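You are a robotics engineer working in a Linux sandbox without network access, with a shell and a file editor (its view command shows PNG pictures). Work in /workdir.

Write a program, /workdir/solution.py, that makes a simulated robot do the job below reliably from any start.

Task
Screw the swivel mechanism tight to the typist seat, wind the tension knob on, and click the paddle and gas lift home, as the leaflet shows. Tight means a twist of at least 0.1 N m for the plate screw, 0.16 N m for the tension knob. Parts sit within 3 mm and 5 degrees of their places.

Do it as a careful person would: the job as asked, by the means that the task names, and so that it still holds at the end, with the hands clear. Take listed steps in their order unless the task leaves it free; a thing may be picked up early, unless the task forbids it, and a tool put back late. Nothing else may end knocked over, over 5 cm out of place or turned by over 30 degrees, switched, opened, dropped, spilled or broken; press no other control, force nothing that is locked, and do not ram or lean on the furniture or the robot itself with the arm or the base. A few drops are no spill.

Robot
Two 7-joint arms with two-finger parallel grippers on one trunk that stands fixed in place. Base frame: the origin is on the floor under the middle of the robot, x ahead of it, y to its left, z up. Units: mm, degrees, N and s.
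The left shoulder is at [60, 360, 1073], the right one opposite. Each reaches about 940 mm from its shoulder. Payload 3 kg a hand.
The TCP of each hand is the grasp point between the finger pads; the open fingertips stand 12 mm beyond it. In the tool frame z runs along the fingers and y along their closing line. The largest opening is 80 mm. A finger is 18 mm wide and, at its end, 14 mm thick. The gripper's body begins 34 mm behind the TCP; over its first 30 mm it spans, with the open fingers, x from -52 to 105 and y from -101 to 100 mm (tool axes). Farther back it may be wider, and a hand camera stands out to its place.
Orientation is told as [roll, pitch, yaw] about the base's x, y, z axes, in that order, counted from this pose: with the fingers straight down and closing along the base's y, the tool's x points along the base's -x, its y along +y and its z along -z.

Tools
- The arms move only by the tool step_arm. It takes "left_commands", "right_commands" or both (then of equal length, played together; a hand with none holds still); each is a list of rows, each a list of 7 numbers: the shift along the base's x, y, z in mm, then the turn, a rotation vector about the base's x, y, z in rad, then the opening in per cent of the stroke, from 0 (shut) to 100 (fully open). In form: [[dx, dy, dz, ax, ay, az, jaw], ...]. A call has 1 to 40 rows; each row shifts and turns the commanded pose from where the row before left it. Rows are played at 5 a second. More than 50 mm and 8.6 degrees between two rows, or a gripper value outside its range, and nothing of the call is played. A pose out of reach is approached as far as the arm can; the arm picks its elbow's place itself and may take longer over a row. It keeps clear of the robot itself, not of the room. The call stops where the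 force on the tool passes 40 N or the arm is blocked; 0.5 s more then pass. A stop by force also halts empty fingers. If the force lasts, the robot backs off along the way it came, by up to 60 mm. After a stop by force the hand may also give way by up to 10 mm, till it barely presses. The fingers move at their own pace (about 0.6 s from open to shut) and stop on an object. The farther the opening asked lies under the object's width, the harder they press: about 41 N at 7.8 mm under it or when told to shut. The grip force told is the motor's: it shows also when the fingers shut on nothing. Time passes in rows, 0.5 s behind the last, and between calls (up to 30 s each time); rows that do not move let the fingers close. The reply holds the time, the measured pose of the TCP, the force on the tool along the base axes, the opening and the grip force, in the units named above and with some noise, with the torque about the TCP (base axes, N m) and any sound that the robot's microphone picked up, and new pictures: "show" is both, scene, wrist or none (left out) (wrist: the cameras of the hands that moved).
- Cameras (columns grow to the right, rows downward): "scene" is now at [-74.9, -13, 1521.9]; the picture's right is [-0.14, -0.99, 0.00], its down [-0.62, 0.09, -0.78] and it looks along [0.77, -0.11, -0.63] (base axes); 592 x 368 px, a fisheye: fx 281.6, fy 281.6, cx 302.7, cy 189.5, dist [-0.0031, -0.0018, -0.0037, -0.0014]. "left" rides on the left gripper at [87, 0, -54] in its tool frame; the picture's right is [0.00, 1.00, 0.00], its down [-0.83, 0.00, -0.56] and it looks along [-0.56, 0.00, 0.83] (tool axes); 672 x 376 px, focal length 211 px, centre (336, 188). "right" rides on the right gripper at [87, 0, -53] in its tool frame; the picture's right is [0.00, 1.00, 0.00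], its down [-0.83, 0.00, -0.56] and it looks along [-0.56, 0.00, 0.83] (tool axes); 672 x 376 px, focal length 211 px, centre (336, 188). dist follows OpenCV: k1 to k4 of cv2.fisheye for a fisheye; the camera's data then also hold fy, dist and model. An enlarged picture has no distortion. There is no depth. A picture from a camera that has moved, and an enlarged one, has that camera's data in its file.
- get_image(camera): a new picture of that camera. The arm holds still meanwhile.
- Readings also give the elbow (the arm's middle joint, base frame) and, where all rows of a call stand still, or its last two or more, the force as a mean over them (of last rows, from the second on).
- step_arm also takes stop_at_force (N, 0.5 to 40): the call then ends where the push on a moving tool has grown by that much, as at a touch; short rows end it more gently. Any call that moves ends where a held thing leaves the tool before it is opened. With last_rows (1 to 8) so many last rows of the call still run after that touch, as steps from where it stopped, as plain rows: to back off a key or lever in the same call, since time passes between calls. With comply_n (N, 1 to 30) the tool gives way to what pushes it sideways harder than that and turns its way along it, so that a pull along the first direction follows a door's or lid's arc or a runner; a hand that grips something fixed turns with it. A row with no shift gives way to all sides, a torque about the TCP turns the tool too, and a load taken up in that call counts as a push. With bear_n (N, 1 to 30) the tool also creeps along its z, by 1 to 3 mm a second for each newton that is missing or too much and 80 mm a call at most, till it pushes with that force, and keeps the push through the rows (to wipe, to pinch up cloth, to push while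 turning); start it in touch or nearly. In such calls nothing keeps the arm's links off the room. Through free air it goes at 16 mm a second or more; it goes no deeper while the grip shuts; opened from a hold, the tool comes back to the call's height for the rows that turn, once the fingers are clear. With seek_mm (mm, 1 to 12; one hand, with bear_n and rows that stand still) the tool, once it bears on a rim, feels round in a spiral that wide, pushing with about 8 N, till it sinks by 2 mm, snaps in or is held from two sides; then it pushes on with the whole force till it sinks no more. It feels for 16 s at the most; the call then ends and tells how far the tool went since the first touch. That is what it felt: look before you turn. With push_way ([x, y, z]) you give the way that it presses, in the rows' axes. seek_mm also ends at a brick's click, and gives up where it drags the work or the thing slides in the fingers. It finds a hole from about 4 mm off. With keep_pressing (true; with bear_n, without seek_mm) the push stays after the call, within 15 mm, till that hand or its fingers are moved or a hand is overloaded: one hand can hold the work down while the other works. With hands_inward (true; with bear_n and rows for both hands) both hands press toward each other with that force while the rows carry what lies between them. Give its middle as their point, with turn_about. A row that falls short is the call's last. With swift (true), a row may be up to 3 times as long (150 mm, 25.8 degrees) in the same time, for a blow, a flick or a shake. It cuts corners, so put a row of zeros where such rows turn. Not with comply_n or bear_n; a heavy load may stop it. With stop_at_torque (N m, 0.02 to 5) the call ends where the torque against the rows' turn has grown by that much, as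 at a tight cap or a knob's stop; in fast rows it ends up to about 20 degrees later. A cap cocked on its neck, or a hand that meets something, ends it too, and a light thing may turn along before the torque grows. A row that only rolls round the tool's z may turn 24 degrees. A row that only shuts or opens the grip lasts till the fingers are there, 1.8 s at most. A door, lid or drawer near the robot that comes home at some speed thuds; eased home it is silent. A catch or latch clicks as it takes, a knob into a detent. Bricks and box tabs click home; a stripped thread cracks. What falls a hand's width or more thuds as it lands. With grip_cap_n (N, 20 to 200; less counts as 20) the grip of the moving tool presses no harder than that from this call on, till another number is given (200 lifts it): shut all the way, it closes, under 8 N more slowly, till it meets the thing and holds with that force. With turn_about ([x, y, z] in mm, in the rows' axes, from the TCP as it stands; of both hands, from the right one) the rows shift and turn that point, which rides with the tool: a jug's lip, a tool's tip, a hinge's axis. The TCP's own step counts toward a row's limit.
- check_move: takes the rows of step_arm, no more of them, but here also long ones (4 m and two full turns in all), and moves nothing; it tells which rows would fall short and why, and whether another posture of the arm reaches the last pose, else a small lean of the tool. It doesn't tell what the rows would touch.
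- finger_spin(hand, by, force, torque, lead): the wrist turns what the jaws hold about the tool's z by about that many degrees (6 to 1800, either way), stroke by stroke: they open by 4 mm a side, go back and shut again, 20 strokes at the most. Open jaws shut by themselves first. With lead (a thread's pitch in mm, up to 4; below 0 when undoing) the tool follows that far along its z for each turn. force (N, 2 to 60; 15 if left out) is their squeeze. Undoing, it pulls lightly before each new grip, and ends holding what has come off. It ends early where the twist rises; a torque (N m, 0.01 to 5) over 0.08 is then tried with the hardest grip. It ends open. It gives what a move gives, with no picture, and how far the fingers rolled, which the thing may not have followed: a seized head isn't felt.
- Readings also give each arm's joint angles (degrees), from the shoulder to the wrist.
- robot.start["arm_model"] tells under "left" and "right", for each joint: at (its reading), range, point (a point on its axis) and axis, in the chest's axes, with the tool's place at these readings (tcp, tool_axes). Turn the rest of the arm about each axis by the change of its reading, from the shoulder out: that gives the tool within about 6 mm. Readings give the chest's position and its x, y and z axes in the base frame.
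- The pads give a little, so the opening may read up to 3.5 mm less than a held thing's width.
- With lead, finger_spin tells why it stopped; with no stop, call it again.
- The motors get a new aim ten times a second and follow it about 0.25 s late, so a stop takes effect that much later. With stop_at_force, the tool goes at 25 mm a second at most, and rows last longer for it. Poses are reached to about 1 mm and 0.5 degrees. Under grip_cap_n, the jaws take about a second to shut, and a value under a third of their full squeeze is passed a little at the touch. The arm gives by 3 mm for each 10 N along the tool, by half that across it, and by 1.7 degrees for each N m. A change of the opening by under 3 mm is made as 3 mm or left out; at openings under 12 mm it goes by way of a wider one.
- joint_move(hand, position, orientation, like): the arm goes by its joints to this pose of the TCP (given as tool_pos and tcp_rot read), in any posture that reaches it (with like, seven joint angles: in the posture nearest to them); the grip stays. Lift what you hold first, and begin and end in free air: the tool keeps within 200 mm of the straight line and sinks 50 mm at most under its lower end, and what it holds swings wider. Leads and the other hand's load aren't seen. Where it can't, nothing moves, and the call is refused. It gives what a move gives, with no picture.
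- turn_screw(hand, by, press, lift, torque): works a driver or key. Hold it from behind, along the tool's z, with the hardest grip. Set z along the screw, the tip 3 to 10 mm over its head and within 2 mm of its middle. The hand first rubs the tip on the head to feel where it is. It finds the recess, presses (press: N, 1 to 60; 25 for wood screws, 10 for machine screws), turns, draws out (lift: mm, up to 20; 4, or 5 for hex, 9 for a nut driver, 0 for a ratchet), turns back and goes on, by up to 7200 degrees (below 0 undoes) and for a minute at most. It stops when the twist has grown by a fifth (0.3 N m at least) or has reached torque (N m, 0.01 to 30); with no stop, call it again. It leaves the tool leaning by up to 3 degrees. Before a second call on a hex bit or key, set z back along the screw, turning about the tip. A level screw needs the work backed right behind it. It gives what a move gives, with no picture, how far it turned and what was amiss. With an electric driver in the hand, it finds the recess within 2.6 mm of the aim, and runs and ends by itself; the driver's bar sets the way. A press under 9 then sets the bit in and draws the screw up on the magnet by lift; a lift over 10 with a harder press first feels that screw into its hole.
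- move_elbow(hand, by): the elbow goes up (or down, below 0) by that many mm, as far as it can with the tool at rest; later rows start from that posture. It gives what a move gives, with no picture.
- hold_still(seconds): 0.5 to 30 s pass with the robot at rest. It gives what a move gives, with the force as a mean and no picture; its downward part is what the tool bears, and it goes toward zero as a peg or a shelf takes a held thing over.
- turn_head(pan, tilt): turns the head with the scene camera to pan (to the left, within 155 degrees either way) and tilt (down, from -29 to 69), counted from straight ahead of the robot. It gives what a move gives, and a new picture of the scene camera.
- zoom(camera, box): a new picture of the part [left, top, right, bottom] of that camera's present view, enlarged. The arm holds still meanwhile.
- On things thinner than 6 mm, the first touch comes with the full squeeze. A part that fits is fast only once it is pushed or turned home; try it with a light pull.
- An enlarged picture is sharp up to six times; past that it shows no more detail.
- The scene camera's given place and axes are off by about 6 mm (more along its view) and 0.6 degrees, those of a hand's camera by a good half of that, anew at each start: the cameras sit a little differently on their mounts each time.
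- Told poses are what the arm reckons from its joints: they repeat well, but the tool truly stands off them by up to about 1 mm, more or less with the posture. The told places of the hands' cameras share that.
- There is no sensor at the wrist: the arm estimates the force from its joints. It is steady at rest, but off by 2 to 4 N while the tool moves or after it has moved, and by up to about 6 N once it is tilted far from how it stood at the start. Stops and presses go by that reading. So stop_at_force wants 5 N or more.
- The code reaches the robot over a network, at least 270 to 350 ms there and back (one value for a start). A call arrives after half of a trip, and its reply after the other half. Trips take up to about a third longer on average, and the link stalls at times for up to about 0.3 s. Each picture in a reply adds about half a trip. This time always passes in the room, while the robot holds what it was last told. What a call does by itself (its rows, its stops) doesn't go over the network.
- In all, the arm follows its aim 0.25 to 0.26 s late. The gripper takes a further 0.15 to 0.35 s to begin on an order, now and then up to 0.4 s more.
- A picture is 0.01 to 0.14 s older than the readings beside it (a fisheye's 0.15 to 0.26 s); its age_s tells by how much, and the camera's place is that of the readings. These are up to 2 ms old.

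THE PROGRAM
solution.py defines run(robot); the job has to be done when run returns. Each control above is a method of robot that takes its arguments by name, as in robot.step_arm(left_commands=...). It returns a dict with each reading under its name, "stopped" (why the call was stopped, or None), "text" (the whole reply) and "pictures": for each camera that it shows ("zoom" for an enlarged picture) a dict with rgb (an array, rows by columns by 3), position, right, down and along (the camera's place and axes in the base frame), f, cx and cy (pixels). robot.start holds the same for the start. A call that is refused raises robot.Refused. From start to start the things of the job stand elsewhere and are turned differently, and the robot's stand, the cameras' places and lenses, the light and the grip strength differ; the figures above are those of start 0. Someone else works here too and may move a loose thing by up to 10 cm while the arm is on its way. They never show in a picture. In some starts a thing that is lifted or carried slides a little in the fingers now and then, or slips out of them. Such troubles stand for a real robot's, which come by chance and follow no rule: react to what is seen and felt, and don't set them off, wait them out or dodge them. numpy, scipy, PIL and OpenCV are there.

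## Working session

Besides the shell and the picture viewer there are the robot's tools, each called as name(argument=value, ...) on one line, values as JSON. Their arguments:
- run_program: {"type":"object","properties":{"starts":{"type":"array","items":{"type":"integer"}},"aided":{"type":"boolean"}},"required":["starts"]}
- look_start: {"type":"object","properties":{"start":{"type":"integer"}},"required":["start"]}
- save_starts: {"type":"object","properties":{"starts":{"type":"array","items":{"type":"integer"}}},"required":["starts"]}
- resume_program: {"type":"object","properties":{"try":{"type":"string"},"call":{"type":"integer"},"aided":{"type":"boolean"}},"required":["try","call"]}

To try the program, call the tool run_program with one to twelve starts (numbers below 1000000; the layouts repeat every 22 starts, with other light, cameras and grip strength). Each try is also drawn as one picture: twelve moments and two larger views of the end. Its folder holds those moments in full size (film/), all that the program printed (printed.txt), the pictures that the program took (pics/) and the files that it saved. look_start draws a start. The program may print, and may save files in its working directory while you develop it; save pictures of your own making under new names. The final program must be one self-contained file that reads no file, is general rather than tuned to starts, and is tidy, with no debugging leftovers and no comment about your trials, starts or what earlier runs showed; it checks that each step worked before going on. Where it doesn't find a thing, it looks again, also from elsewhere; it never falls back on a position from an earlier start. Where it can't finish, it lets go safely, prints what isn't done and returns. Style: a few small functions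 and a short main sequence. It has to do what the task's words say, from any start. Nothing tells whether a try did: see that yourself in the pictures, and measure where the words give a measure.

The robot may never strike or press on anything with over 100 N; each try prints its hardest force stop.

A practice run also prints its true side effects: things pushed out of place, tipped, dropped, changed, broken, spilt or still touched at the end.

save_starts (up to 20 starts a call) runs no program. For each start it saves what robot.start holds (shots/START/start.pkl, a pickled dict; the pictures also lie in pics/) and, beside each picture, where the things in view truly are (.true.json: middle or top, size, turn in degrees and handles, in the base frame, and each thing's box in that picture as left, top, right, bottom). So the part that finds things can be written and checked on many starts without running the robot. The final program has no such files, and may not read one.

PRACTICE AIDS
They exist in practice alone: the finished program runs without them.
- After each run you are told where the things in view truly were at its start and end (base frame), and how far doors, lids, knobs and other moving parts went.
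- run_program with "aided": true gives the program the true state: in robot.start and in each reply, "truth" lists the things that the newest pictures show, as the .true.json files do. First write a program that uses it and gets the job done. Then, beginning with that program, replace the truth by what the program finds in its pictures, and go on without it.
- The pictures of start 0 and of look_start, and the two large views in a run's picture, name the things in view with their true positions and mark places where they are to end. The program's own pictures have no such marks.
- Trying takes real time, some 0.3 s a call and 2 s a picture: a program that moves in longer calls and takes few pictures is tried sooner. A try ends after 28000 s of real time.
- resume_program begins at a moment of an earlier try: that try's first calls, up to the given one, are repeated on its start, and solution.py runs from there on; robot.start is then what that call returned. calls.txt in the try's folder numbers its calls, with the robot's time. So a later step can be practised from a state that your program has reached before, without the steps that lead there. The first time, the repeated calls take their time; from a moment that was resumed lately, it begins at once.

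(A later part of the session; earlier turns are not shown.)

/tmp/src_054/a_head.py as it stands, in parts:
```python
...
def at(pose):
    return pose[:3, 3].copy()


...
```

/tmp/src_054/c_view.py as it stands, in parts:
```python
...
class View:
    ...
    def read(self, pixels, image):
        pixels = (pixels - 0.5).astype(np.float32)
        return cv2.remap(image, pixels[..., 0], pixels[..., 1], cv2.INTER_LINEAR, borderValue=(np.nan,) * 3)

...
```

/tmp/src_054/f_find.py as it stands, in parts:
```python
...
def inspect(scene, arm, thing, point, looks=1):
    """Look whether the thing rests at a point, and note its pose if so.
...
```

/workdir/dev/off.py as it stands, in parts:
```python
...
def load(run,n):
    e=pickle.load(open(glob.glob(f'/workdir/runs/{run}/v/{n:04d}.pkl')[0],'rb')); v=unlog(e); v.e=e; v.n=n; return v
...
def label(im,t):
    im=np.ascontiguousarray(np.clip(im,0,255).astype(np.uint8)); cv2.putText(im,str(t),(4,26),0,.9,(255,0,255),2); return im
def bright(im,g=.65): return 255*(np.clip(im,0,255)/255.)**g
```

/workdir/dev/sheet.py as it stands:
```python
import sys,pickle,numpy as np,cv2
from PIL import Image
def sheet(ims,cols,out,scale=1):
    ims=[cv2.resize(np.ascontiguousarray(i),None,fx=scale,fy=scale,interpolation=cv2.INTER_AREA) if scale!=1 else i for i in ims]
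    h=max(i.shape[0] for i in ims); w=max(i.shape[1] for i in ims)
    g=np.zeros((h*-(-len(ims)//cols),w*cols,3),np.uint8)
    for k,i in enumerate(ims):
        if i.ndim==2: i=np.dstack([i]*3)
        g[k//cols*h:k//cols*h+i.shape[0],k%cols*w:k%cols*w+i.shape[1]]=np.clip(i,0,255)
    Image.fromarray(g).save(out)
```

```bash
cd /workdir && cat src/h_steps.py src/i_assemble.py
```

```text
# ---------------------------------------------------------------- making ready

def level_grips(screw, floor):
    """The ways to take a lying screw by its head with the hand nearly in line with it."""
    return [Grip(low_grip(screw, [0, 0, 0], floor, 8.5, yaw_of(screw.pose) + 180, -lean), 22, (8, 12), -lean)
            for lean in (72, 66, 60)]


def lies_ready(scene, screw):
    """Whether the screw lies at the near edge of the seat, its head toward the robot."""
    seat, half = scene.squared_seat()
    pose = inverse(seat) @ screw.pose
    return abs(pose[0, 3] + half[0] - 30) < 12 and abs(pose[1, 3]) < 100 and pose[0, 2] < -0.92


def edge_places(scene, screw):
    """The free places for a screw along the near edge of the seat, clear of where the lever will be."""
    seat, half = scene.squared_seat()
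    taken = [at(other.pose) for other in scene.screws if other is not screw and other.pose is not None]
    taken += [apply(scene.seat, TAB * [1, 1, 0])]
    poses = [(seat @ level(30 - half[0], y, 0, 180) @ SCREW.rests[0], abs(y) / 20) for y in (-84, -42, 0, 42, 84)]
    return [(pose, cost) for pose, cost in poses if length(np.subtract(taken, at(pose))).min() > 32]


def seat_holds(scene, pull, *but):
    """Poses of both shut hands from which they have room to slide the seat so far; or None.

    To draw it near they press on its top, for any other way they take it between them.
    """
    seat, half = scene.squared_seat()
    solids, on_top = scene.solids('seat', *but), pull[0] < 0
    for ahead, roll in product((-50, -75, -98, -25, 0, 30), (0, 15, 30)):
        poses = [[seat @ shift(ahead, arm.sign * (half[1] + (-50 if on_top else 19)), 0 if on_top else -22)
                  @ turn('y', -roll) @ hand_at((0, 0, FINGERTIP), yaw * arm.sign) for yaw in (90, -90)[::1 if on_top else -1]]
                 for arm in scene.arms]
        hands = [[pose for pose in each if all(free(solids, arm, shift(*share * pull) @ pose, 0) for share in SHARES)]
                 for arm, each in zip(scene.arms, poses)]
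        if all(hands):
            return [each[0] for each in hands]
    return None


def move_both(scene, step, rows, **options):
    """Shift both hands by so many equal steps, the first for the left hand and the second for the right."""
    commands = {}
    for arm, each in zip(scene.arms, step):
        commands.update(arm.commands(shift(*each * k) @ arm.aim for k in range(1, rows + 1)))
    stopped = scene.left.call('step_arm', **commands, **options)['stopped']
    for arm in scene.arms:
        arm.aim = arm.pose
    return stopped


def draw_seat(scene, hands, pull):
    """Press both hands on the seat and slide it; the arms give, so they go a little farther than it should."""
    inward = np.array([[0, -1.0, 0], [0, 1.0, 0]]) @ scene.squared_seat()[0][:3, :3].T
    way, rows = np.array([-UP, -UP]) if pull[0] < 0 else inward, int(np.ceil(length(pull) / 4))
    for arm, pose in zip(scene.arms, hands):
        arm.opening = 0
        cross(scene, arm, shift(z=12 * (pull[0] < 0)) @ pose)
    middle = list(map(float, (at(scene.left.pose) - at(scene.right.pose)) / 2))
    press = dict(bear_n=15, push_way=[0, 0, -1]) if pull[0] < 0 else \
        dict(bear_n=25 if pull[0] else 8, hands_inward=True, turn_about=middle)
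    move_both(scene, 2 * way, 5)
    move_both(scene, 0 * way, 6, **press)
    stopped = move_both(scene, [pull / rows] * 2, min(rows + 3, 40), **press)
    move_both(scene, -3 * way, 6)
    move_both(scene, [15 * UP] * 2, 5)
    scene.move_seat(shift(*pull * (0.5 if stopped else 0.95)) @ scene.seat)


def seat_meets(scene, pull, points, least):
    """Whether the seat comes nearer to some points than the least gap, and than it is now, when it is slid."""
    body = SEAT * [1, 1, 2] + 50 * UP
    gaps = [gap([solid(shift(*share * pull) @ scene.seat, body, 60)], points).min() for share in SHARES]
    return min(gaps) < min(gaps[0] - 1, least)


def can_slide(scene, pull):
    fixed = apply(scene.station, np.vstack([FIXTURES[name] for name in ('rack', 'strip', 'block')]))
    return scene.inside(at(scene.seat) + pull)[1] > SAFE_ON_BENCH and not seat_meets(scene, pull, fixed, -8)


def slide_seat(scene, goal):
    """Slide the seat's middle to a place, along one axis at a time; parts that are in the way are set aside."""
    for _ in range(8):
        pull = np.r_[goal - at(scene.seat)[:2], 0]
        pull *= abs(pull) == abs(pull).max()
        if length(pull) < 12:
            return
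        if not can_slide(scene, pull):
            break
        hands = seat_holds(scene, pull)
        blockers = [thing for thing in scene.loose() if seat_meets(scene, pull, thing.points(), 6)
                    or (not hands and seat_holds(scene, pull, thing))]
        if blockers:
            set_aside(scene, blockers[0], *(solid(shift(*share * pull) @ scene.seat, SEAT * [1.3, 1.1, 1]) for share in SHARES))
        elif hands:
            draw_seat(scene, hands, pull)
            find_seat(scene, scene.nearer(at(scene.seat)))
    raise Trouble('the seat could not be moved')


def make_room(scene, screw):
    """Move what keeps the hand from a screw, a loose part or the seat; or else draw the screw into the open."""
    arm, (seat, half) = scene.nearer(at(screw.pose)), scene.squared_seat()
    spot = apply(inverse(seat), at(screw.pose)) * [1, 1, 0]
    beyond = abs(spot) - np.r_[half, 999]
    away = -30 * np.sign(spot) * (beyond == beyond.max())
    near = [thing for thing in scene.loose() if gap(thing.solids(), at(screw.pose)) < 130]
    culprits = [thing for thing in near if takeable(scene, arm, screw, thing)]
    slides = 0 < beyond.max() < 110 and can_slide(scene, away)
    if not culprits and slides and scene.tries % 2 == 0 and takeable(scene, arm, screw, 'seat'):
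        slide_seat(scene, (at(seat) + away)[:2])
    elif not culprits and drag(scene, arm, screw):
        find(scene, arm, screw)
    elif near:
        set_aside(scene, (culprits + near)[0], solid(screw.pose, box(*[(-90, 90)] * 3)))
    elif slides:
        slide_seat(scene, (at(seat) + away)[:2])
    else:
        raise Trouble('a screw lies where no hand can take it')


def lay_ready(scene, screw, looker):
    """Bring a screw to the near edge of the seat; one that had to be taken or laid askew needs a second go."""
    find(scene, looker, screw)
    for _ in range(9):
        if lies_ready(scene, screw):
            return
        places = edge_places(scene, screw)
        askew = [(spun(pose, yaw), cost) for pose, cost in places for yaw in range(30, 360, 30)]
        arms = sorted(scene.arms, key=lambda arm: length(at(screw.pose) - arm.shoulder) + 100 * arm.sign)
        for goals, arm in product((places, askew), arms):
            if carry(scene, arm, screw, goals):
                find(scene, arm, screw)
                break
        else:
            make_room(scene, screw)
    raise Trouble('a screw could not be laid ready')


def lay_screws(scene):
    """Those that can be taken as they lie come first, those that have not been seen come last."""
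    def rank(screw):
        return 2 if screw.pose is None else not takeable(scene, scene.right, screw)
    find_seat(scene, scene.right)
    for _ in scene.screws:
        waiting = [screw for screw in scene.screws if screw.pose is None or not lies_ready(scene, screw)]
        if waiting:
            screw = min(waiting, key=rank)
            lay_ready(scene, screw, scene.right if screw.pose is None else scene.nearer(at(screw.pose)))


def bring_seat_near(scene):
    """Slide the seat to where the arms reach all of its holes."""
    find_seat(scene, scene.nearer(at(scene.seat)))
    (x, y), (rack_x, rack_y) = at(scene.seat)[:2], at(scene.station)[:2]
    slide_seat(scene, np.minimum((x, y), (max(655, rack_x - 174), max(70, rack_y + 245))))


# ---------------------------------------------------------------- the steps of the leaflet

def peer(scene, arm, k):
    """Look straight down at a hole of the plate.

    Gives whether a screw is in it, and where the hole and the insert's bore are seen (or None), on the seat's level.
    A screw's head stands for both.
    """
    foot = apply(scene.mechanism.pose, HOLES[k])
    view = look(scene, arm, foot + PLATE * UP, 14)

    def seen(shape, near, height, reach):
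        point = shape_in(view, shape, shift(*near + height * UP), reach)
        return None if point is None else point - height * UP
    head = seen(circle(5.25, 0.55), foot, PLATE + HEAD_OVER_PLATE + 2, 10)
    if head is not None:
        return True, head, head
    hole = seen(circle(4.2), foot, PLATE, 5)
    return False, hole, None if hole is None else seen(circle(2.8, 0.4), hole, -6, 3)


def misfit(scene, arm):
    """Measure plate and seat through the holes; gives how far a hole is from its insert at the worst."""
    _, holes, bores = zip(*(peer(scene, arm, k) for k in range(len(HOLES))))
    if any(hole is None for hole in holes):
        raise Trouble('a hole of the mechanism was not seen')
    plate = scene.mechanism.pose = fit_level(HOLES, np.array(holes))
    pairs = [each for each in zip(HOLES, holes, bores) if each[2] is not None]
    if len(pairs) < 3 or apart(plate, scene.seat, HOLES) > 4.5:
        return np.inf
    pattern, holes, bores = np.swapaxes(pairs, 0, 1)
    scene.seat = fit_level(pattern, bores) @ inverse(fit_level(pattern, holes)) @ plate
    return apart(plate, scene.seat, HOLES)


def align(scene, arm, hand):
    """Grip the mechanism again at a pose of the hand and edge it over, till its holes lie over the inserts."""
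    for allowed in np.linspace(1.0, 1.5, 7):
        find(scene, arm, scene.mechanism)
        if misfit(scene, arm) < allowed:
            scene.hold = inverse(scene.mechanism.pose) @ hand
            return
        off = (apply(scene.mechanism.pose, SOCKET) - at(hand))[:2]
        hand, arm.opening = shift(*off * (length(off) > 4)) @ hand, 60
        travel(scene, arm, backed(hand))
        arm.move(shift(z=4) @ hand, step=8)
        arm.settle(hand)
        arm.grip(0)
        arm.settle(scene.seat @ inverse(scene.mechanism.pose) @ arm.pose)
        hand, scene.mechanism.pose = arm.pose, scene.seat
        let_go(arm, 60)
    raise Trouble('the holes of the mechanism did not come over the inserts')


def place_mechanism(scene):
    """Set the mechanism on the seat; after two tries that failed it is taken off, to see the inserts again."""
    arm, mechanism = scene.left, scene.mechanism
    find(scene, arm, mechanism)
    if scene.inside(at(mechanism.pose))[0] > 0 and scene.tries % 2 == 0:
        set_aside(scene, mechanism)
    if scene.inside(at(mechanism.pose))[0] < 0:
        find_seat(scene, arm)
    if pick(scene, arm, mechanism, [(scene.seat, 0)]) is None:
        raise Trouble('the hand finds no way to bring the mechanism to the seat')
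    align(scene, arm, put(scene, arm, scene.seat))
    mechanism.fitted = True


def head_in(view, pose, known, stiffness):
    """The pose of an upright screw by the bright ring on its head; its place is best known along one way."""
    top, eye = apply(pose, HEAD_TOP), at(view.pose)
    image, grid = view.plan(view.light(), top, 17, 0.2)
    spots = round_spots(image, 0.2, (3.4, 4.3), (4.7, 6)) * (abs(grid - top).max(2) < 11)
    if spots.max() < 0.25:
        raise Trouble('the head of a screw was not seen')
    ray = grid.reshape(-1, 3)[spots.argmax()] - eye
    start = eye + ray * ((top - eye) @ known) / (ray @ known)
    ways = np.c_[view.pose[:3, :2], ray / length(ray)]

    def place(x):
        return shift(*start - top + ways @ x[:3]) @ pose @ shift(*HEAD_TOP) @ turn('yx', *x[3:]) @ shift(*-HEAD_TOP)
    return fit_outline(view, [ring(HEAD_RING, HEAD_TOP[2])], place, [0, 0, stiffness, 0.01, 0.01], (0.8, 0.5, 0.4), True)


def fetch_screw(scene, screw, k):
    """Take a screw that lies ready by its head, in line with the fingers; gives the arm and the pose to bring it to."""
    hole = apply(scene.mechanism.pose, HOLES[k] + PLATE * UP)
    near = scene.nearer(hole)
    for arm in (near, scene.other(near)):
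        lay_ready(scene, screw, arm)
        goal = pick(scene, arm, screw, turns_at(shift(*hole - SCREW_TIP - 4.5 * UP)), level_grips)
        if goal is not None:
            return arm, goal
    raise Trouble('no hand finds a way to bring a screw to its hole')


def right_screw(scene, arm, screw, hole, head):
    """Close the fingers on a screw that leans in a hole, which sets it upright; gives the pose that it then has."""
    screw.pose, arm.opening = shift(*hole + 11 * UP), 2 * length((head - hole)[:2]) + 19
    for off, flip in product((0, 15, -15, 30, -30), (90, -90)):
        hand = hand_at(hole + (FINGERTIP + 9) * UP, bearing(head - hole) + off + flip)
        if free(scene.solids(screw), arm, hand):
            travel(scene, arm, backed(hand))
            close_on(arm, screw, Grip(inverse(screw.pose) @ hand, arm.opening, (4, 13), 0))
            return screw.pose
    raise Trouble('the hand finds no way to a screw that leans')


def insert_screw(scene, arm, goal, k, offset):
    """Guide the held screw through a hole of the plate into the bore, which lies by an offset from it."""
    hole = shift(*apply(scene.mechanism.pose, HOLES[k] + PLATE * UP))
    aim = sight(scene, arm, goal @ inverse(arm.held), circle(4.2), hole) + 0.6 * offset
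    guess = arm.pose @ arm.held
    held = inverse(arm.pose) @ head_in(arm.shoot(at(guess), 14), guess, arm.pose[:3, 0], 0.1)
    if abs(held[1, 3]) > 2.5 or held[2, 2] > -0.97:
        raise Trouble('the screw sits askew in the fingers')
    arm.held = held
    mate(arm, level(*aim - SCREW_TIP, yaw_of(goal)) @ inverse(held), SCREW_TIP, 5, 10, (2.5, 2))
    let_go(arm, 22)


def set_screw(scene, k):
    """See to it that a screw stands upright in a hole."""
    near = scene.nearer(apply(scene.seat, HOLES[k]))
    find_seat(scene, near)
    for _ in range(6):
        foot = apply(scene.mechanism.pose, HOLES[k])
        screw = min((each for each in scene.screws if not each.fitted), key=lambda each: length(at(each.pose) - foot))
        filled, hole, bore = peer(scene, near, k)
        if filled and length(hole - foot) < 3.5:
            screw.pose, screw.fitted = shift(*hole + (PLATE + HEAD_OVER_PLATE) * UP), True
            return
        if filled:
            insert_screw(scene, near, right_screw(scene, near, screw, foot + PLATE * UP, hole), k, np.zeros(3))
        elif hole is None:
            lay_ready(scene, screw, near)
        else:
            scene.move_seat(shift(*hole - foot) @ scene.seat)
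            if bore is None or length(bore - hole) > 1.8:
                find_seat(scene, scene.left)
                align(scene, scene.left, scene.mechanism.pose @ scene.hold)
                find_seat(scene, near)
                bore = hole
            insert_screw(scene, *fetch_screw(scene, screw, k), k, bore - hole)
    raise Trouble('the screw does not stand in its hole')


def set_screws(scene):
    for k in np.argsort(apply(scene.seat, HOLES)[:, 1]):
        if all(length(at(screw.pose) - apply(scene.seat, HOLES[k])) > 30 for screw in scene.screws if screw.fitted):
            set_screw(scene, k)


def take_driver(scene):
    """The driver is held leaning, so that the camera sees its bit past the way bar."""
    arm, driver = scene.right, scene.driver
    find_driver(scene)
    tips = [at(screw.pose) + 15 * UP for screw in scene.screws]
    poses = [driver.pose] + [level(*tip - DRIVER_TIP, arm.outward(tip)) for tip in tips]
    for lean in (17, 21, 25, 30):
        grip = Grip(hand_at((0, 0, -16), 180, lean), 64, (39, 45), 0)
        if all(arm.reaches(shift(z=rise) @ pose @ grip.pose) for pose in poses for rise in (0, 110)):
            arm.opening = grip.opening
            travel(scene, arm, shift(z=45) @ driver.pose @ grip.pose)
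            close_on(arm, driver, grip)
            return arm.move(shift(z=90) @ arm.aim, step=10)
    raise Trouble('the driver cannot be brought to all of the screws')


def find_bit(scene, arm):
    """Hold the driver over the plain wood of its rack and see where its bit ends; a slip turns it about the fingers."""
    travel(scene, arm, shift(0, 20, 95) @ scene.driver.pose @ inverse(arm.held))
    guess = arm.pose @ arm.held @ shift(*DRIVER_TIP)
    view = arm.shoot(at(guess), 30)
    tips = [at(pose) for score, pose in match_shape(view, BIT, [guess], 20) if score > BIT.sure]
    if not tips:
        raise Trouble('the bit of the driver was not seen')
    was, now = apply(inverse(arm.pose), [at(guess), min(tips, key=lambda tip: view.project(tip)[1])])
    arm.held = nudge(np.r_[0, 0, 0, np.degrees(np.cross(was, now)) / (was @ was)]) @ arm.held


def drive(scene, screw):
    """Press the driver on a screw, harder and harder, till its clutch clicks; note how far the screw has gone down."""
    arm = scene.right
    find_bit(scene, arm)

    def hand(top):
        return level(*top - DRIVER_TIP, arm.outward(top)) @ inverse(arm.held)
    travel(scene, arm, shift(z=28) @ hand(at(screw.pose)))
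    seen = head_in(arm.shoot(at(screw.pose), 16), screw.pose, UP, 3)
    scene.move_seat(shift(*(apply(seen, HEAD_TOP) - at(screw.pose))[:2]) @ scene.seat)
    on_top = hand(apply(screw.pose, HEAD_TOP))
    arm.settle(shift(z=8) @ on_top, apply(arm.held, DRIVER_TIP))
    arm.feel(shift(z=-9) @ on_top, force=5)
    scene.sounds.clear()
    for force in (13, 13, 16, 16, 19, 19):
        if not scene.heard('click'):
            arm.bear(force, rows=10)
    arm.ease()
    seated = arm.bench + SEAT_HEIGHT + PLATE + HEAD_SEATED
    screw.pose[2, 3] = np.clip(apply(arm.pose @ arm.held, DRIVER_TIP)[2] - HEAD_TOP[2] + RECESS, seated, screw.pose[2, 3])
    screw.fast = scene.heard('click') and screw.pose[2, 3] < seated + 2.5
    arm.move(shift(z=25) @ on_top, step=6)


def return_driver(scene):
    arm, mouth = scene.right, apply(scene.station, RACK_HOLE)
    find_bit(scene, arm)
    hole = shape_in(arm.shoot(mouth, 20), circle(4.7), shift(*mouth), 12)
    if hole is None:
        raise Trouble('the hole in the rack was not seen')
    hand = shift(*hole - DRIVER_TIP) @ inverse(arm.held)
    mate(arm, hand, DRIVER_TIP, 45, 70, (3, 5))
    arm.load = None
    arm.grip(64)
    arm.move(shift(z=55) @ arm.aim, step=10)


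def drive_screws(scene):
    if not all(screw.fast for screw in scene.screws):
        find_seat(scene, scene.right)
        take_driver(scene)
        for screw in scene.screws * 3:
            if not screw.fast:
                drive(scene, screw)
        return_driver(scene)
    if not all(screw.fast for screw in scene.screws):
        raise Trouble('a screw did not go down tight')
```

```bash
cd /workdir && cat src/j_finish.py src/k_main.py; cat dev/hooks.py dev/full.py dev/build.sh dev/ed.py
```

```text
def bring_over(scene, thing, place, goals, grips, mark):
    """Bring a thing over the pin at a place, whose end looks like the mark; gives the arm and its pose as they meet."""
    turn_up(scene, thing)
    arm, goal = fetch(scene, thing, goals, grips)
    end = sight(scene, arm, goal @ inverse(arm.held), mark, place)
    return arm, shift(*end - at(goal)) @ goal @ inverse(arm.held)


def touch_top(scene, thing):
    """Lay shut fingers on the top of a fitted part; gives the arm and how much higher than expected it is."""
    top = apply(thing.pose, np.vstack(thing.part.pieces).max(0) * UP)
    arm, solids = scene.nearer(top), scene.solids(thing)
    arm.opening = 0
    for lean, yaw in product((0, 10, 20, 30), (180, 135, 225)):
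        hand = hand_at(top, arm.outward(top) + yaw, lean) @ shift(z=-FINGERTIP)
        if free(solids, arm, hand) and arm.reaches(shift(z=20) @ hand):
            travel(scene, arm, shift(z=20) @ hand)
            if arm.feel(shift(z=-15) @ hand):
                return arm, arm.pose[2, 3] - hand[2, 3]
            break
    thing.fitted = False
    raise Trouble(f'the {thing.part.name} was not felt in its place')


def upright_grips(thing, floor):
    return [grip for grip in grips_from_above(thing, floor) if (thing.pose @ grip.pose)[2, 2] < -0.999]


def wind_knob(scene):
    """Set the knob on the stud, spin it till the twist rises, and feel that it has gone down."""
    knob = scene.knob
    find_seat(scene, scene.nearer(at(scene.seat)))
    stud = scene.mechanism.pose @ shift(*STUD)
    if not knob.fitted:
        arm, hand = bring_over(scene, knob, stud, turns_at(stud), upright_grips, circle(3))
        mate(arm, hand, (0, 0, 0), 1.5, 15, (5,))
        arm.load = None
        for _ in range(7):
            knob.fitted = 'torque asked' in arm.use('finger_spin', by=1800, force=15, torque=0.3, lead=1.25)['text']
            if knob.fitted:
                break
        else:
            arm.load = knob
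            raise Trouble('the knob did not catch its thread')
        knob.pose = stud @ shift(z=-KNOB_TRAVEL)
        let_go(arm, 58)
    arm, high = touch_top(scene, knob)
    let_go(arm, 0)
    if high > 5:
        raise Trouble('the knob is tight before it is down')


def press_home(scene, thing):
    """Press on the top of a part, harder and harder, till it snaps home."""
    arm, _ = touch_top(scene, thing)
    for force in (15, 22, 30):
        if not scene.heard('snap', 'click'):
            arm.bear(force)
    if not scene.heard('snap', 'click'):
        arm.feel(shift(z=-6) @ arm.aim, force=15, step=0.3)
    else:
        arm.ease()
    let_go(arm, 0)
    if not scene.heard('snap', 'click'):
        raise Trouble(f'the {thing.part.name} did not click home')


def side_grips(paddle, floor):
    return [grip for grip in grips_from_above(paddle, floor) if abs(grip.pose[0, 1]) > 0.9 and grip.pose[1, 3] < 20]


def fit_paddle(scene):
    paddle = scene.paddle
    find_seat(scene, scene.nearer(at(scene.seat)))
    if not paddle.fitted:
        tab = scene.mechanism.pose @ shift(*TAB)
        arm, hand = bring_over(scene, paddle, tab, [(tab @ turn('z', -90), 0)], side_grips, TAB_END)
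        mate(arm, hand, (0, 0, 0), 5, 25, (4,))
        arm.bear(10)
        arm.ease()
        if not 11 < hand[2, 3] - arm.pose[2, 3] < 23:
            raise Trouble('the paddle did not go on its tab')
        let_go(arm, 34)
        paddle.fitted = True
    press_home(scene, paddle)


def fit_lift(scene):
    if not scene.lift.fitted:
        find_seat(scene, scene.right)
        sink_lift(scene, apply(scene.mechanism.pose, SOCKET))
        scene.lift.fitted = True
    press_home(scene, scene.lift)


# ---------------------------------------------------------------- the main sequence

def recover(scene):
    """After trouble: note what has slipped out of a hand, draw the hand back, and put back what it still holds."""
    for arm in scene.arms:
        arm.aim = arm.pose
        if arm.load and arm.grip(0) < 2:
            arm.load.pose = shift(*scene.floor(arm, at(arm.pose @ arm.held))) @ arm.load.part.rests[0]
            arm.load = None
        if length(at(arm.pose) - at(arm.home)) > 20:
            if not arm.load:
                arm.grip(min(arm.width + 10, STROKE) if arm.width > 2 else 0)
            with suppress(Trouble):
                arm.move(arm.drawn_in(shift(z=30) @ arm.aim if arm.load else backed(arm.aim, 30)), step=6)
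        if arm.load is scene.driver:
            return_driver(scene)
        elif arm.load:
            put(scene, arm, arm.load.pose)


def attempt(scene, step):
    """Do a step, beginning it anew after trouble; tells whether it came out right."""
    scene.sounds.clear()
    for scene.tries in range(6):
        try:
            if scene.tries:
                recover(scene)
            step(scene)
            return True
        except Exception as trouble:
            print(f'{step.__name__}: {trouble}')
    return False


def stand_clear(scene):
    """Lower what a hand may still hold till it rests, let it go, and park both hands."""
    for arm in scene.arms:
        if arm.load:
            arm.feel(shift(z=-300) @ arm.aim, step=4)
            let_go(arm, min(arm.width + 14, STROKE))
        park(scene, arm)


STEPS = [('find the parts', survey), ('lay the screws ready', lay_screws), ('draw the seat near', bring_seat_near),
         ('set the mechanism on the seat', place_mechanism), ('stand the screws in their holes', set_screws),
         ('drive the screws tight', drive_screws), ('wind the tension knob on', wind_knob),
         ('click the paddle home', fit_paddle), ('click the gas lift home', fit_lift)]


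def run(robot):
    scene, steps = Scene(robot), list(STEPS)
    while steps and attempt(scene, steps[0][1]):
        steps.pop(0)
    if steps:
        attempt(scene, recover)
    attempt(scene, stand_clear)
    print('Not done: ' + '; '.join(words for words, _ in steps) if steps else 'The seat is assembled.')


# ======== dev hooks
import pickle, os, sys, time, traceback
from PIL import Image
np.set_printoptions(precision=1, suppress=True, linewidth=220)
TRUE={}; SHOTS=[0]; VERBOSE=[1]
def say(*a):
    if VERBOSE[0]: print(*a,flush=True)
LIMIT=[3000]
class Enough(BaseException): pass
class Proxy:
    def __init__(s,robot,n=0): s.robot,s.n,s.start,s.Refused,s.truth=robot,n,robot.start,robot.Refused,[]
    def __getattr__(s,name):
        f=getattr(s.robot,name)
        def g(**k):
            s.n+=1; r=f(**k); s.last=r
            if r.get('clock',0)>LIMIT[0]: raise Enough
            if name in('zoom','get_image','turn_head'): s.truth=r.get('truth',[])
            extra=' | '.join(l for l in r['text'].split('\n') if l.startswith(('heard','stopped','fingers','strokes','sank','seek','went')))
            if (r.get('stopped') and 'as much as was asked' not in r['stopped']) or 'heard' in extra or name in('finger_spin','joint_move') or 'seek_mm' in k: say(f'   #{s.n} {name} >',brief(r))
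            return r
        return g
def brief(r):
    return ' | '.join(l for l in r['text'].split('\n') if not l.startswith(('left_','right_','chest','head','clock','left joints','right joints','stops so','truth')))[:330]
_shoot=Arm.shoot
def shoot(self,point,half):
    v=_shoot(self,point,half); v.truth=self.robot.truth; v.n=self.robot.n
    os.makedirs('v',exist_ok=True)
    pickle.dump(dict(rgb=v.rgb.astype(np.uint8),f=v.f,centre=v.centre,told=v.told,pose=v.pose,point=point,half=half,tcp=self.pose,held=self.held,width=self.width,side=self.side,bench=self.bench,truth=v.truth,by=[f.name for f in traceback.extract_stack()[-5:-1]]),open(f'v/{v.n:04d}.pkl','wb'))
    return v
Arm.shoot=shoot
def draw(view,name,pieces=None,pose=None,marks=()):
    im=view.rgb.astype(np.uint8).copy()
    if pieces is not None:
        for u in view.project(apply(pose,outline(view,pieces,pose,5)[0])): cv2.circle(im,(int(u[0]),int(u[1])),0,(255,0,255),-1)
    for m in marks:
        u=view.project(m); cv2.drawMarker(im,(int(u[0]),int(u[1])),(0,255,0),cv2.MARKER_CROSS,9)
    Image.fromarray(im).save(f'd{view.n:04d}_{name}.png')
def true(scene,name,near=None,cam=None):
    if cam: scene.robot.get_image(camera=cam)
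    T=[t for t in scene.robot.truth if name in t['name']]
    if near is not None: T=sorted(T,key=lambda t:length(np.array(t['centre'])-near))[:1]
    return [(t['centre'],t.get('yaw'),t.get('tilt')) for t in T]
def pp(pose): return 'None' if pose is None else f'{at(pose)} y{yaw_of(pose):.1f}'
def show(a,tag=''):
    r=a.readings; h=a.side
    say(tag,'#',a.robot.n,r['clock'],r[h+'_tool_pos'],r[h+'_tcp_rot'],'F',r[h+'_contact_force'],'w',a.width,'q',[int(q) for q in r[h+'_joint angles']])
PARTS={p.name:p for p in (MECHANISM,SCREW,KNOB,PADDLE,LIFT,DRIVER)}
def allthings(scene): return [scene.mechanism,scene.knob,scene.paddle,scene.lift,scene.driver,*scene.screws]
def checkpoint(scene,name):
    T=allthings(scene)
    S=dict(n=scene.robot.n,scene={k:v for k,v in vars(scene).items() if isinstance(v,(np.ndarray,int,float,set))},things=[{k:v for k,v in vars(t).items() if k!='part'} for t in T],
           arms=[dict({k:v for k,v in vars(a).items() if k not in('robot','readings','load','sounds')},load=T.index(a.load) if a.load else None) for a in scene.arms],readings={k:v for k,v in scene.left.readings.items() if k not in('pictures','truth')})
    pickle.dump(S,open(f'ck_{name}.pkl','wb')); say('CHECKPOINT',name,'call',S['n'],'clock',scene.left.readings['clock'])
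def restore(robot,path):
    S=pickle.load(open(path,'rb')); p=Proxy(robot,S['n']); p.start=S['readings']; scene=Scene(p); vars(scene).update(S['scene']); T=allthings(scene)
    for t,d in zip(T,S['things']): vars(t).update(d)
    for a,d in zip(scene.arms,S['arms']): vars(a).update(d); a.load=None if d['load'] is None else T[d['load']]
    return scene
def wrapf(name,after):
    f=globals()[name]
    def g(*a,**k):
        r=f(*a,**k); after(r,*a,**k); return r
    globals()[name]=g
wrapf('overview',lambda r,s:say('overview',pp(s.seat),at(s.station)))
wrapf('calibrate',lambda r,s,a:say('calibrate',a.side,at(a.mount),Rotation.from_matrix(a.mount[:3,:3]).as_rotvec(degrees=True).round(2).tolist(),pp(s.seat),true(s,'seat')))
wrapf('find_driver',lambda r,s:say('driver',at(s.station),true(s,'electric')))
wrapf('matches',lambda r,s,a,v,t,near,reach:VERBOSE[0]>1 and say('  matches',v.n,t.part.name,near[:2].round(),[(round(float(c),2),*at(p)[:2].round().tolist()) for c,p in r[:3]]))
wrapf('carry',lambda r,s,a,t,g:say(' carried',r,a.side,t.part.name,'#',s.robot.n))
wrapf('inspect',lambda r,s,a,t,p,*k:say(' inspect',s.robot.n,t.part.name,r,pp(t.pose) if r else p,true(s,t.part.name,p)))
wrapf('sink_lift',lambda r,s,m:say(' sunk',at(s.lift.pose),true(s,'lift',cam='right')))
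wrapf('drag_by_rod',lambda r,s,a,t:say(" dragged",at(s.lift.pose),bearing(s.lift.pose[:3,2]),true(s,'lift',cam='right')))
wrapf('take',lambda r,s,a,t,g:(say(' take',a.side,t.part.name,pp(t.pose),'lean',a.split(a.pose)[0][:2].round(),'cost',round(g.cost,1),'w',a.width,'#',s.robot.n)))
wrapf('move_both',lambda r,s,*a,**k:r and say('  both',r,at(s.left.pose),s.left.force,at(s.right.pose),s.right.force))
wrapf('find_seat',lambda r,s,a:say('seat',a.side,pp(s.seat),true(s,'seat')))
wrapf('misfit',lambda r,s,a:say('  misfit',round(r,2),(at(s.mechanism.pose)-at(s.seat))[:2],round(yaw_of(s.mechanism.pose)-yaw_of(s.seat),2),true(s,'mechanism')))
wrapf('drive',lambda r,s,t,*a:say('  driven #',s.robot.n,t.fast,round(t.pose[2,3]-s.right.bench-58,1)))

def wrapm(name,after):
    f=getattr(Arm,name)
    def g(self,*a,**k):
        r=f(self,*a,**k); after(r,self,*a,**k); return r
    setattr(Arm,name,g)
def caller(): return traceback.extract_stack()[-4].name
wrapm('feel',lambda r,a,goal,**k:(VERBOSE[0]>1 or caller() not in ('close_on','put')) and say('   feel',caller(),'#',a.robot.n,r,at(a.pose)-at(goal),a.force))
wrapm('bear',lambda r,a,f,**k:caller() not in ('ease','drive') and say('   bear',caller(),f,at(a.pose),a.force))
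wrapf('head_in',lambda r,v,p,kn,st:say('   head',v.n,None if r is None else (at(inverse(p)@r),np.degrees((inverse(p)@r)[:2,2]))))
wrapf('shape_in',lambda r,v,part,p,reach:(part is BIT or (r is None and part.sure!=0.55) or reach==8) and say('   shape',part.name,v.n,None if r is None else r-at(p),[round(float(m[0]),2) for m in match_shape(v,part,[p],reach)[:2]]))
wrapf('touch_top',lambda r,s,t:say('  top',t.part.name,r[0].side,round(r[1],1),true(s,t.part.name,cam=r[0].side)))
wrapf('peer',lambda r,s,a,k:say('  peer',k,a.side,'#',s.robot.n,r[0],None if r[1] is None else (r[1]-apply(s.mechanism.pose,HOLES[k]))[:2],None if r[2] is None else (r[2]-r[1])[:2]))
_mate=mate
def mate(arm,hand,*a):
    try: _mate(arm,hand,*a)
    finally: say('  mate',arm.load.part.name,'#',arm.robot.n,at(arm.pose)-at(hand))
wrapf('recover',lambda r,s:say(' RECOVERED #',s.robot.n))
def logged(step):
    def g(scene):
        try: step(scene)
        except Exception as e:
            say('TROUBLE #',scene.robot.n,' < '.join(f.name for f in traceback.extract_tb(e.__traceback__)[::-1] if f.name!='g'))
            if not isinstance(e,Trouble): traceback.print_exc()
            raise
        checkpoint(scene,step.__name__)
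    g.__name__=step.__name__; return g
STEPS=[(w,logged(f)) for w,f in STEPS]
_run,_Scene=run,Scene
def guarded(robot):
    try: _run(robot)
    except Enough: say('DEV TIME LIMIT')
def run(robot): guarded(Proxy(robot))
def here(robot,*paths):
    for p in paths:
        S=pickle.load(open('/workdir/runs/'+p,'rb'))
        if abs(S['readings']['clock']-robot.start['clock'])<0.2: return p
def resume(robot,path,first=None):
    """go on after the checkpoint's step"""
    global Scene,STEPS
    scene=restore(robot,'/workdir/runs/'+path); names=[f.__name__ for _,f in STEPS]
    STEPS=STEPS[names.index(first) if first else names.index(path.split('ck_')[1][:-4])+1:]
    Scene=lambda r:scene
    guarded(robot)

#!/bin/bash
# dev/build.sh experiment.py  -> solution.py for practice; without argument the plain program
cd /workdir
if [ -z "$1" ]; then cat src/*.py > solution.py; else cat src/*.py dev/hooks.py "$@" > solution.py; fi
python3 -m py_compile solution.py
def _p(f):
    f=f.replace('/workdir/','')
    return '/workdir/'+(f if '/' in f or f.endswith('.py') else f'src/{f}.py')
def sub(f,a,b,n=1):
    f=_p(f); s=open(f).read(); assert s.count(a)>=1,(f,a); open(f,'w').write(s.replace(a,b,n))
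def redef(f,name,new):
    """replace a top-level function"""
    import re
    f=_p(f); s=open(f).read(); m=re.search(r'^def '+name+r'\(.*?(?=^\S|\Z)',s,re.S|re.M); assert m,name
    tail='\n\n' if m.end()<len(s) else ''
    open(f,'w').write(s[:m.start()]+(new.strip('\n')+'\n'+tail if new.strip() else '')+s[m.end():])
```

```bash
cd /workdir && ls runs | tail -15; cut -c1-260 runs/054_start42/printed.txt | sed -n '1,200p' | grep -v "^ inspect\|feel calibrate" | tail -100
```

```text
052_start16
053_start14
053_start16
054_start34
054_start35
054_start36
054_start37
054_start38
054_start39
054_start40
054_start41
054_start42
054_start43
054_start44
054_start51
lay_screws: the screw is no longer where it was
 RECOVERED # 227
seat right [731.4 149.3 794.3] y-90.2 []
 carried False right screw # 231
 carried False left screw # 231
 carried False right screw # 231
 carried False left screw # 231
   feel drag # 234 True [ 0.6 -0.2  6.8] [-1.   0.1  0.9]
 take right screw [ 687.5 -197.1  744.5] y139.5 lean [-2. -4.] cost 5.6 w 9.5 # 248
 carried True right screw # 254
CHECKPOINT lay_screws call 256 clock 685.9
seat left [733.6 149.9 795.1] y-90.4 []
   #263 step_arm > stopped in row 2 (right hand): the force on the tool passed its limit at 40 N (the readings are from after the stop); the commanded pose is now the measured one
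  both stopped in row 2 (right hand): the force on the tool passed its limit at 40 N (the readings are from after the stop); the commanded pose is now the measured one [684.7 274.5 807.7] [-0.9  0.3  2.4] [681.6  26.  807.3] [-0.3  0.   0.9]
seat left [657.3 150.3 795.1] y-89.8 []
 take right gas lift [793.  -70.  855.3] y-119.7 lean [-0.  0.] cost 0.0 w 46.4 # 280
 carried True right gas lift # 288
seat left [660.4  75.  795.1] y-88.7 []
CHECKPOINT bring_seat_near call 300 clock 835.5
seat left [660.2  75.2 795.1] y-88.7 []
 take left mechanism [701.7 455.4 740.1] y-83.5 lean [-0.  0.] cost -15.0 w 38.0 # 311
  peer 0 left # 324 False [-0.8  0.5] [-0.8 -1. ]
  peer 1 left # 326 False [-1.   0.3] [-0.7 -0.7]
  peer 2 left # 328 False [-1.  0.] [-0.7 -0.1]
  peer 3 left # 330 False [-0.6  0.5] [-1.  -0.3]
  misfit 1.21 [0.8 0.5] -0.21 []
  peer 0 left # 348 False [-0.8  0.5] [-0.4 -1.2]
  peer 1 left # 350 False [-1.1  0.3] [ 1.  -1.2]
  peer 2 left # 352 False [-1.1  0. ] [1.3 0. ]
  peer 3 left # 354 False [-0.8  0.5] [-0.7 -0.8]
  misfit 1.7 [-0.3  0.8] -0.62 []
  peer 0 left # 369 False [-0.8  0.2] [-0.4 -0.5]
  peer 1 left # 371 False [-1.   0.3] [-0.1 -0.5]
  peer 2 left # 373 False [-1.1  0.2] [0.7 0.3]
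  peer 3 left # 375 False [-0.7  0.5] [-0.2 -0.5]
  misfit 0.65 [-0.   0.3] -0.26 []
CHECKPOINT place_mechanism call 375 clock 982.5
seat left [660.7  74.9 795.1] y-88.8 []
  peer 2 left # 379 False [-0.4  0.5] [ 0.  -0.3]
 take left screw [531.6  30.9 800.3] y-178.1 lean [  2. -72.] cost -72.0 w 9.5 # 389
   shape circle 391 [-0.1 -0.3  0. ] [0.93, 0.25]
   head 392 (array([-0.3,  0.4,  0.6]), array([ 0.1, -2. ]))
   feel mate # 397 True [ 0.2 -0.7  1.9] [-2.   2.9  1.1]
  mate screw # 397 [ 0.2 -0.7 -8.1]
  peer 2 left # 401 True [ 0.6 -0.4] [0. 0.]
seat left [661.   75.  795.1] y-88.7 []
  peer 1 left # 405 False [-0.4  0.2] [-0.2 -0.7]
 take left screw [529.9  71.6 800.3] y179.7 lean [ -0. -72.] cost -72.0 w 9.4 # 415
   shape circle 417 [-0.3 -0.1  0. ] [0.95, 0.3]
   head 418 (array([-3.5,  0.4,  3.3]), array([-3.7, -1.8]))
   feel mate # 427 True [0.1 0.9 3.8] [-1.8  2.2  2. ]
  mate screw # 427 [ 0.1  0.9 -6.2]
  peer 1 left # 431 True [-1.3 -0.9] [0. 0.]
seat left [660.2  75.  795.1] y-88.8 []
  peer 0 left # 435 False [-0.6  0.3] [ 0.  -0.2]
 take left screw [525.9 112.6 800.3] y-174.9 lean [  7. -72.] cost -72.0 w 9.5 # 445
   shape circle 447 [ 0.  -0.7  0. ] [0.94, 0.3]
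   head 448 (array([-0.3,  0.6,  0.1]), array([-0.8,  1.8]))
   feel mate # 451 True [-0.4 -0.1  3. ] [-2.1  2.1 -1.2]
  mate screw # 451 [-0.4 -0.1 -7. ]
  peer 0 left # 455 True [-0.5 -0.7] [0. 0.]
seat left [660.4  75.1 795.1] y-88.8 []
  peer 3 left # 459 False [-0.7  0.3] [ 0.  -0.3]
 take left screw [525.9 155.1 800.3] y-176.0 lean [  5. -72.] cost -72.0 w 9.5 # 469
   shape circle 471 [-0.1 -0.1  0. ] [0.95, 0.26]
   head 472 (array([-0.4,  0.5, -0. ]), array([-0.4, -0.8]))
   feel mate # 476 True [ 0.3 -0.   0.8] [-1.9  1.1 -0.8]
  mate screw # 476 [ 0.3 -0.  -9.2]
  peer 3 left # 480 True [ 0.6 -0.7] [0. 0.]
CHECKPOINT set_screws call 480 clock 1191.7
seat right [658.3  75.7 794.3] y-88.6 []
driver [ 803.4 -162.3  739.3] []
   head 495 (array([-0.3,  0.8,  0. ]), array([ 6. , -4.9]))
   feel drive # 500 True [-0.3 -0.4  8.9] [-1.8  3.2 -2.8]
   #503 step_arm > heard: click
  driven # 505 True 1.2
   head 509 (array([-2.7,  0.3,  0.2]), array([10.7, -6.8]))
   feel drive # 513 False [0.5 0.  1.1] [-1.5  1.3 -3.6]
  driven # 521 False 1.2
TROUBLE # 523 find_bit < drive < drive_screws
drive_screws: the bit of the driver was not seen
drive_screws: the bit of the driver was not seen
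drive_screws: the bit of the driver was not seen
   feel mate # 541 False [-0.1 -0.6 -0.6] [-1.9  2.  -3.4]
  mate driver # 541 [ -0.1  -0.6 -70.6]
   #542 step_arm > heard: click
 RECOVERED # 543
seat right [657.5  75.5 794.3] y-89.1 []
TROUBLE # 552 find_driver < take_driver < drive_screws
drive_screws: the driver was not found
 RECOVERED # 554
seat right [657.4  76.  794.3] y-88.8 []
TROUBLE # 565 find_driver < take_driver < drive_screws
drive_screws: the driver was not found
 RECOVERED # 567
seat right [657.8  76.2 794.3] y-88.8 []
TROUBLE # 578 find_driver < take_driver < drive_screws
drive_screws: the driver was not found
 RECOVERED # 580
Not done: drive the screws tight; wind the tension knob on; click the paddle home; click the gas lift home
```

```bash
cd /workdir && cat dev/off.py | head -80; ls runs/054_start42 runs/054_start42/film | head -40
```

```text
# offline helpers: loads the sources
import sys,glob,pickle; sys.path.insert(0,'/workdir/dev')
for f in sorted(glob.glob('/workdir/src/*.py')): exec(compile(open(f).read(),f,'exec'))
from sheet import sheet
np.set_printoptions(precision=2, suppress=True, linewidth=200)
def unlog(e):
    v=View.__new__(View); v.rgb=e['rgb'].astype(np.float32); v.f=e['f']; v.centre=e['centre']; v.told=e['told']; v.pose=e['pose']; return v
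def overlay(view,pieces,pose,crop=None,size=200,img=None):
    im=(view.rgb if img is None else np.dstack([img]*3) if img.ndim==2 else img).clip(0,255).astype(np.uint8)
    u=view.project(apply(pose,outline(view,pieces,pose,3)[0]))
    if crop:
        c=view.project(at(pose)); s=size/(2*crop*view.f/length(at(pose)-at(view.pose)))
        im=cv2.warpAffine(im,np.array([[s,0,size/2-s*(c[0]-.5)],[0,s,size/2-s*(c[1]-.5)]]),(size,size),flags=cv2.INTER_CUBIC); u=(u-c)*s+size/2+.5
    else: im=im.copy()
    for p in u: cv2.circle(im,(int(p[0]),int(p[1])),0,(255,0,255),-1)
    return im
def load(run,n):
    e=pickle.load(open(glob.glob(f'/workdir/runs/{run}/v/{n:04d}.pkl')[0],'rb')); v=unlog(e); v.e=e; v.n=n; return v
def views(run):
    return [load(run,int(f[-8:-4])) for f in sorted(glob.glob(f'/workdir/runs/{run}/v/*.pkl'))]
def label(im,t):
    im=np.ascontiguousarray(np.clip(im,0,255).astype(np.uint8)); cv2.putText(im,str(t),(4,26),0,.9,(255,0,255),2); return im
def bright(im,g=.65): return 255*(np.clip(im,0,255)/255.)**g
runs/054_start42:
calls.txt
ck_bring_seat_near.pkl
ck_lay_screws.pkl
ck_place_mechanism.pkl
ck_set_screws.pkl
ck_survey.pkl
film
film.png
pics
printed.txt
solution.py
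v

runs/054_start42/film:
00_0s.png
01_36s.png
02_89s.png
03_143s.png
04_228s.png
05_330s.png
06_529s.png
07_736s.png
08_914s.png
09_1073s.png
10_1323s.png
11_1480s.png
```

```bash
cd /workdir && cat dev/sheet.py; sed -n '488,545p' runs/054_start42/calls.txt | cut -c1-170; python3 - <<'E'
exec(open('/workdir/dev/off.py').read())
import os
ns=[int(f[:4]) for f in sorted(os.listdir('runs/054_start42/v')) if 484<=int(f[:4])<=550]
print(ns)
ims=[label(bright(load('054_start42',n).rgb),n) for n in ns]
sheet(ims[:12],'/tmp/a.png',3) if False else None
import inspect
print(inspect.signature(sheet))
E
```

```text
import sys,pickle,numpy as np,cv2
from PIL import Image
def sheet(ims,cols,out,scale=1):
    ims=[cv2.resize(np.ascontiguousarray(i),None,fx=scale,fy=scale,interpolation=cv2.INTER_AREA) if scale!=1 else i for i in ims]
    h=max(i.shape[0] for i in ims); w=max(i.shape[1] for i in ims)
    g=np.zeros((h*-(-len(ims)//cols),w*cols,3),np.uint8)
    for k,i in enumerate(ims):
        if i.ndim==2: i=np.dstack([i]*3)
        g[k//cols*h:k//cols*h+i.shape[0],k%cols*w:k%cols*w+i.shape[1]]=np.clip(i,0,255)
    Image.fromarray(g).save(out)
488 1226.1 s step_arm
489 1228.4 s step_arm
490 1229.5 s step_arm
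491 1232.4 s step_arm
492 1233.9 s step_arm
493 1234.5 s zoom
494 1238.2 s step_arm
495 1238.5 s zoom
496 1240.8 s step_arm
497 1242.2 s step_arm
498 1243.4 s step_arm
499 1244.7 s step_arm
500 1248.1 s step_arm
501 1251.0 s step_arm
502 1253.9 s step_arm
503 1256.8 s step_arm
504 1259.3 s step_arm
505 1261.5 s step_arm
506 1265.2 s step_arm
507 1265.6 s zoom
508 1269.7 s step_arm
509 1270.0 s zoom
510 1272.6 s step_arm
511 1273.9 s step_arm
512 1275.1 s step_arm
513 1279.6 s step_arm
514 1282.5 s step_arm
515 1285.4 s step_arm
516 1288.2 s step_arm
517 1291.1 s step_arm
518 1294.0 s step_arm
519 1296.9 s step_arm
520 1299.4 s step_arm
521 1301.8 s step_arm
522 1305.8 s step_arm
523 1306.2 s zoom
524 1308.1 s step_arm
525 1310.0 s step_arm
526 1311.5 s step_arm
527 1311.9 s zoom
528 1313.8 s step_arm
529 1315.6 s step_arm
530 1317.1 s step_arm
531 1317.4 s zoom
532 1319.3 s step_arm
533 1321.2 s step_arm
534 1322.8 s step_arm
535 1323.2 s zoom
536 1323.7 s zoom
537 1327.0 s step_arm
538 1329.7 s step_arm
539 1331.1 s step_arm
540 1340.0 s step_arm
541 1348.3 s step_arm
542 1350.4 s step_arm
543 1352.6 s step_arm
544 1358.8 s step_arm
545 1359.2 s zoom
[485, 493, 495, 507, 509, 523, 527, 531, 535, 536, 545, 547, 549]
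(ims, cols, out, scale=1)
```

```bash
cd /workdir && python3 - <<'E'
exec(open('/workdir/dev/off.py').read())
ns=[493, 495, 507, 509, 523, 527, 535, 536, 549]
ims=[label(bright(load('054_start42',n).rgb),n) for n in ns]
sheet(ims,3,'/tmp/a.png',0.75)
for n in ns:
    e=load('054_start42',n).e; print(n,e['by'][-2:],at(e['tcp']),e['width'], None if e['held'] is None else (at(e['held']),Rotation.from_matrix(e['held'][:3,:3]).as_euler('xyz',degrees=True)))
E
```

```text
493 ['drive', 'find_bit'] [ 803.4 -141.5 1043.5] 41.9 (array([ -5.73,   0.  , -14.94]), array([180., -21., 180.]))
495 ['g', 'drive'] [ 599.7   17.2 1035. ] 41.9 (array([ -5.43,  -0.01, -15.05]), array([-179.95,  -19.82, -180.  ]))
507 ['drive', 'find_bit'] [ 804.3 -142.7 1044. ] 41.9 (array([ -5.43,  -0.01, -15.05]), array([-179.95,  -19.82, -180.  ]))
509 ['g', 'drive'] [ 715.8  146.4 1036.2] 41.9 (array([ -6.65,   1.12, -14.51]), array([ 175.91,  -24.62, -179.82]))
523 ['drive', 'find_bit'] [ 803.2 -142.4 1044.2] 41.9 (array([ -6.65,   1.12, -14.51]), array([ 175.91,  -24.62, -179.82]))
527 ['return_driver', 'find_bit'] [ 803.9 -141.8 1043.9] 41.9 (array([ -6.65,   1.12, -14.51]), array([ 175.91,  -24.62, -179.82]))
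535 ['return_driver', 'find_bit'] [ 802.9 -142.3 1044. ] 41.9 (array([ -6.65,   1.12, -14.51]), array([ 175.91,  -24.62, -179.82]))
536 ['recover', 'return_driver'] [ 802.9 -142.3 1044. ] 41.9 (array([ -7.71,   2.33, -13.83]), array([ 171.27,  -29.03, -179.26]))
549 ['find_driver', 'look'] [ 707.9 -161.9 1074. ] 64.1 (array([ -7.71,   2.33, -13.83]), array([ 171.27,  -29.03, -179.26]))
```

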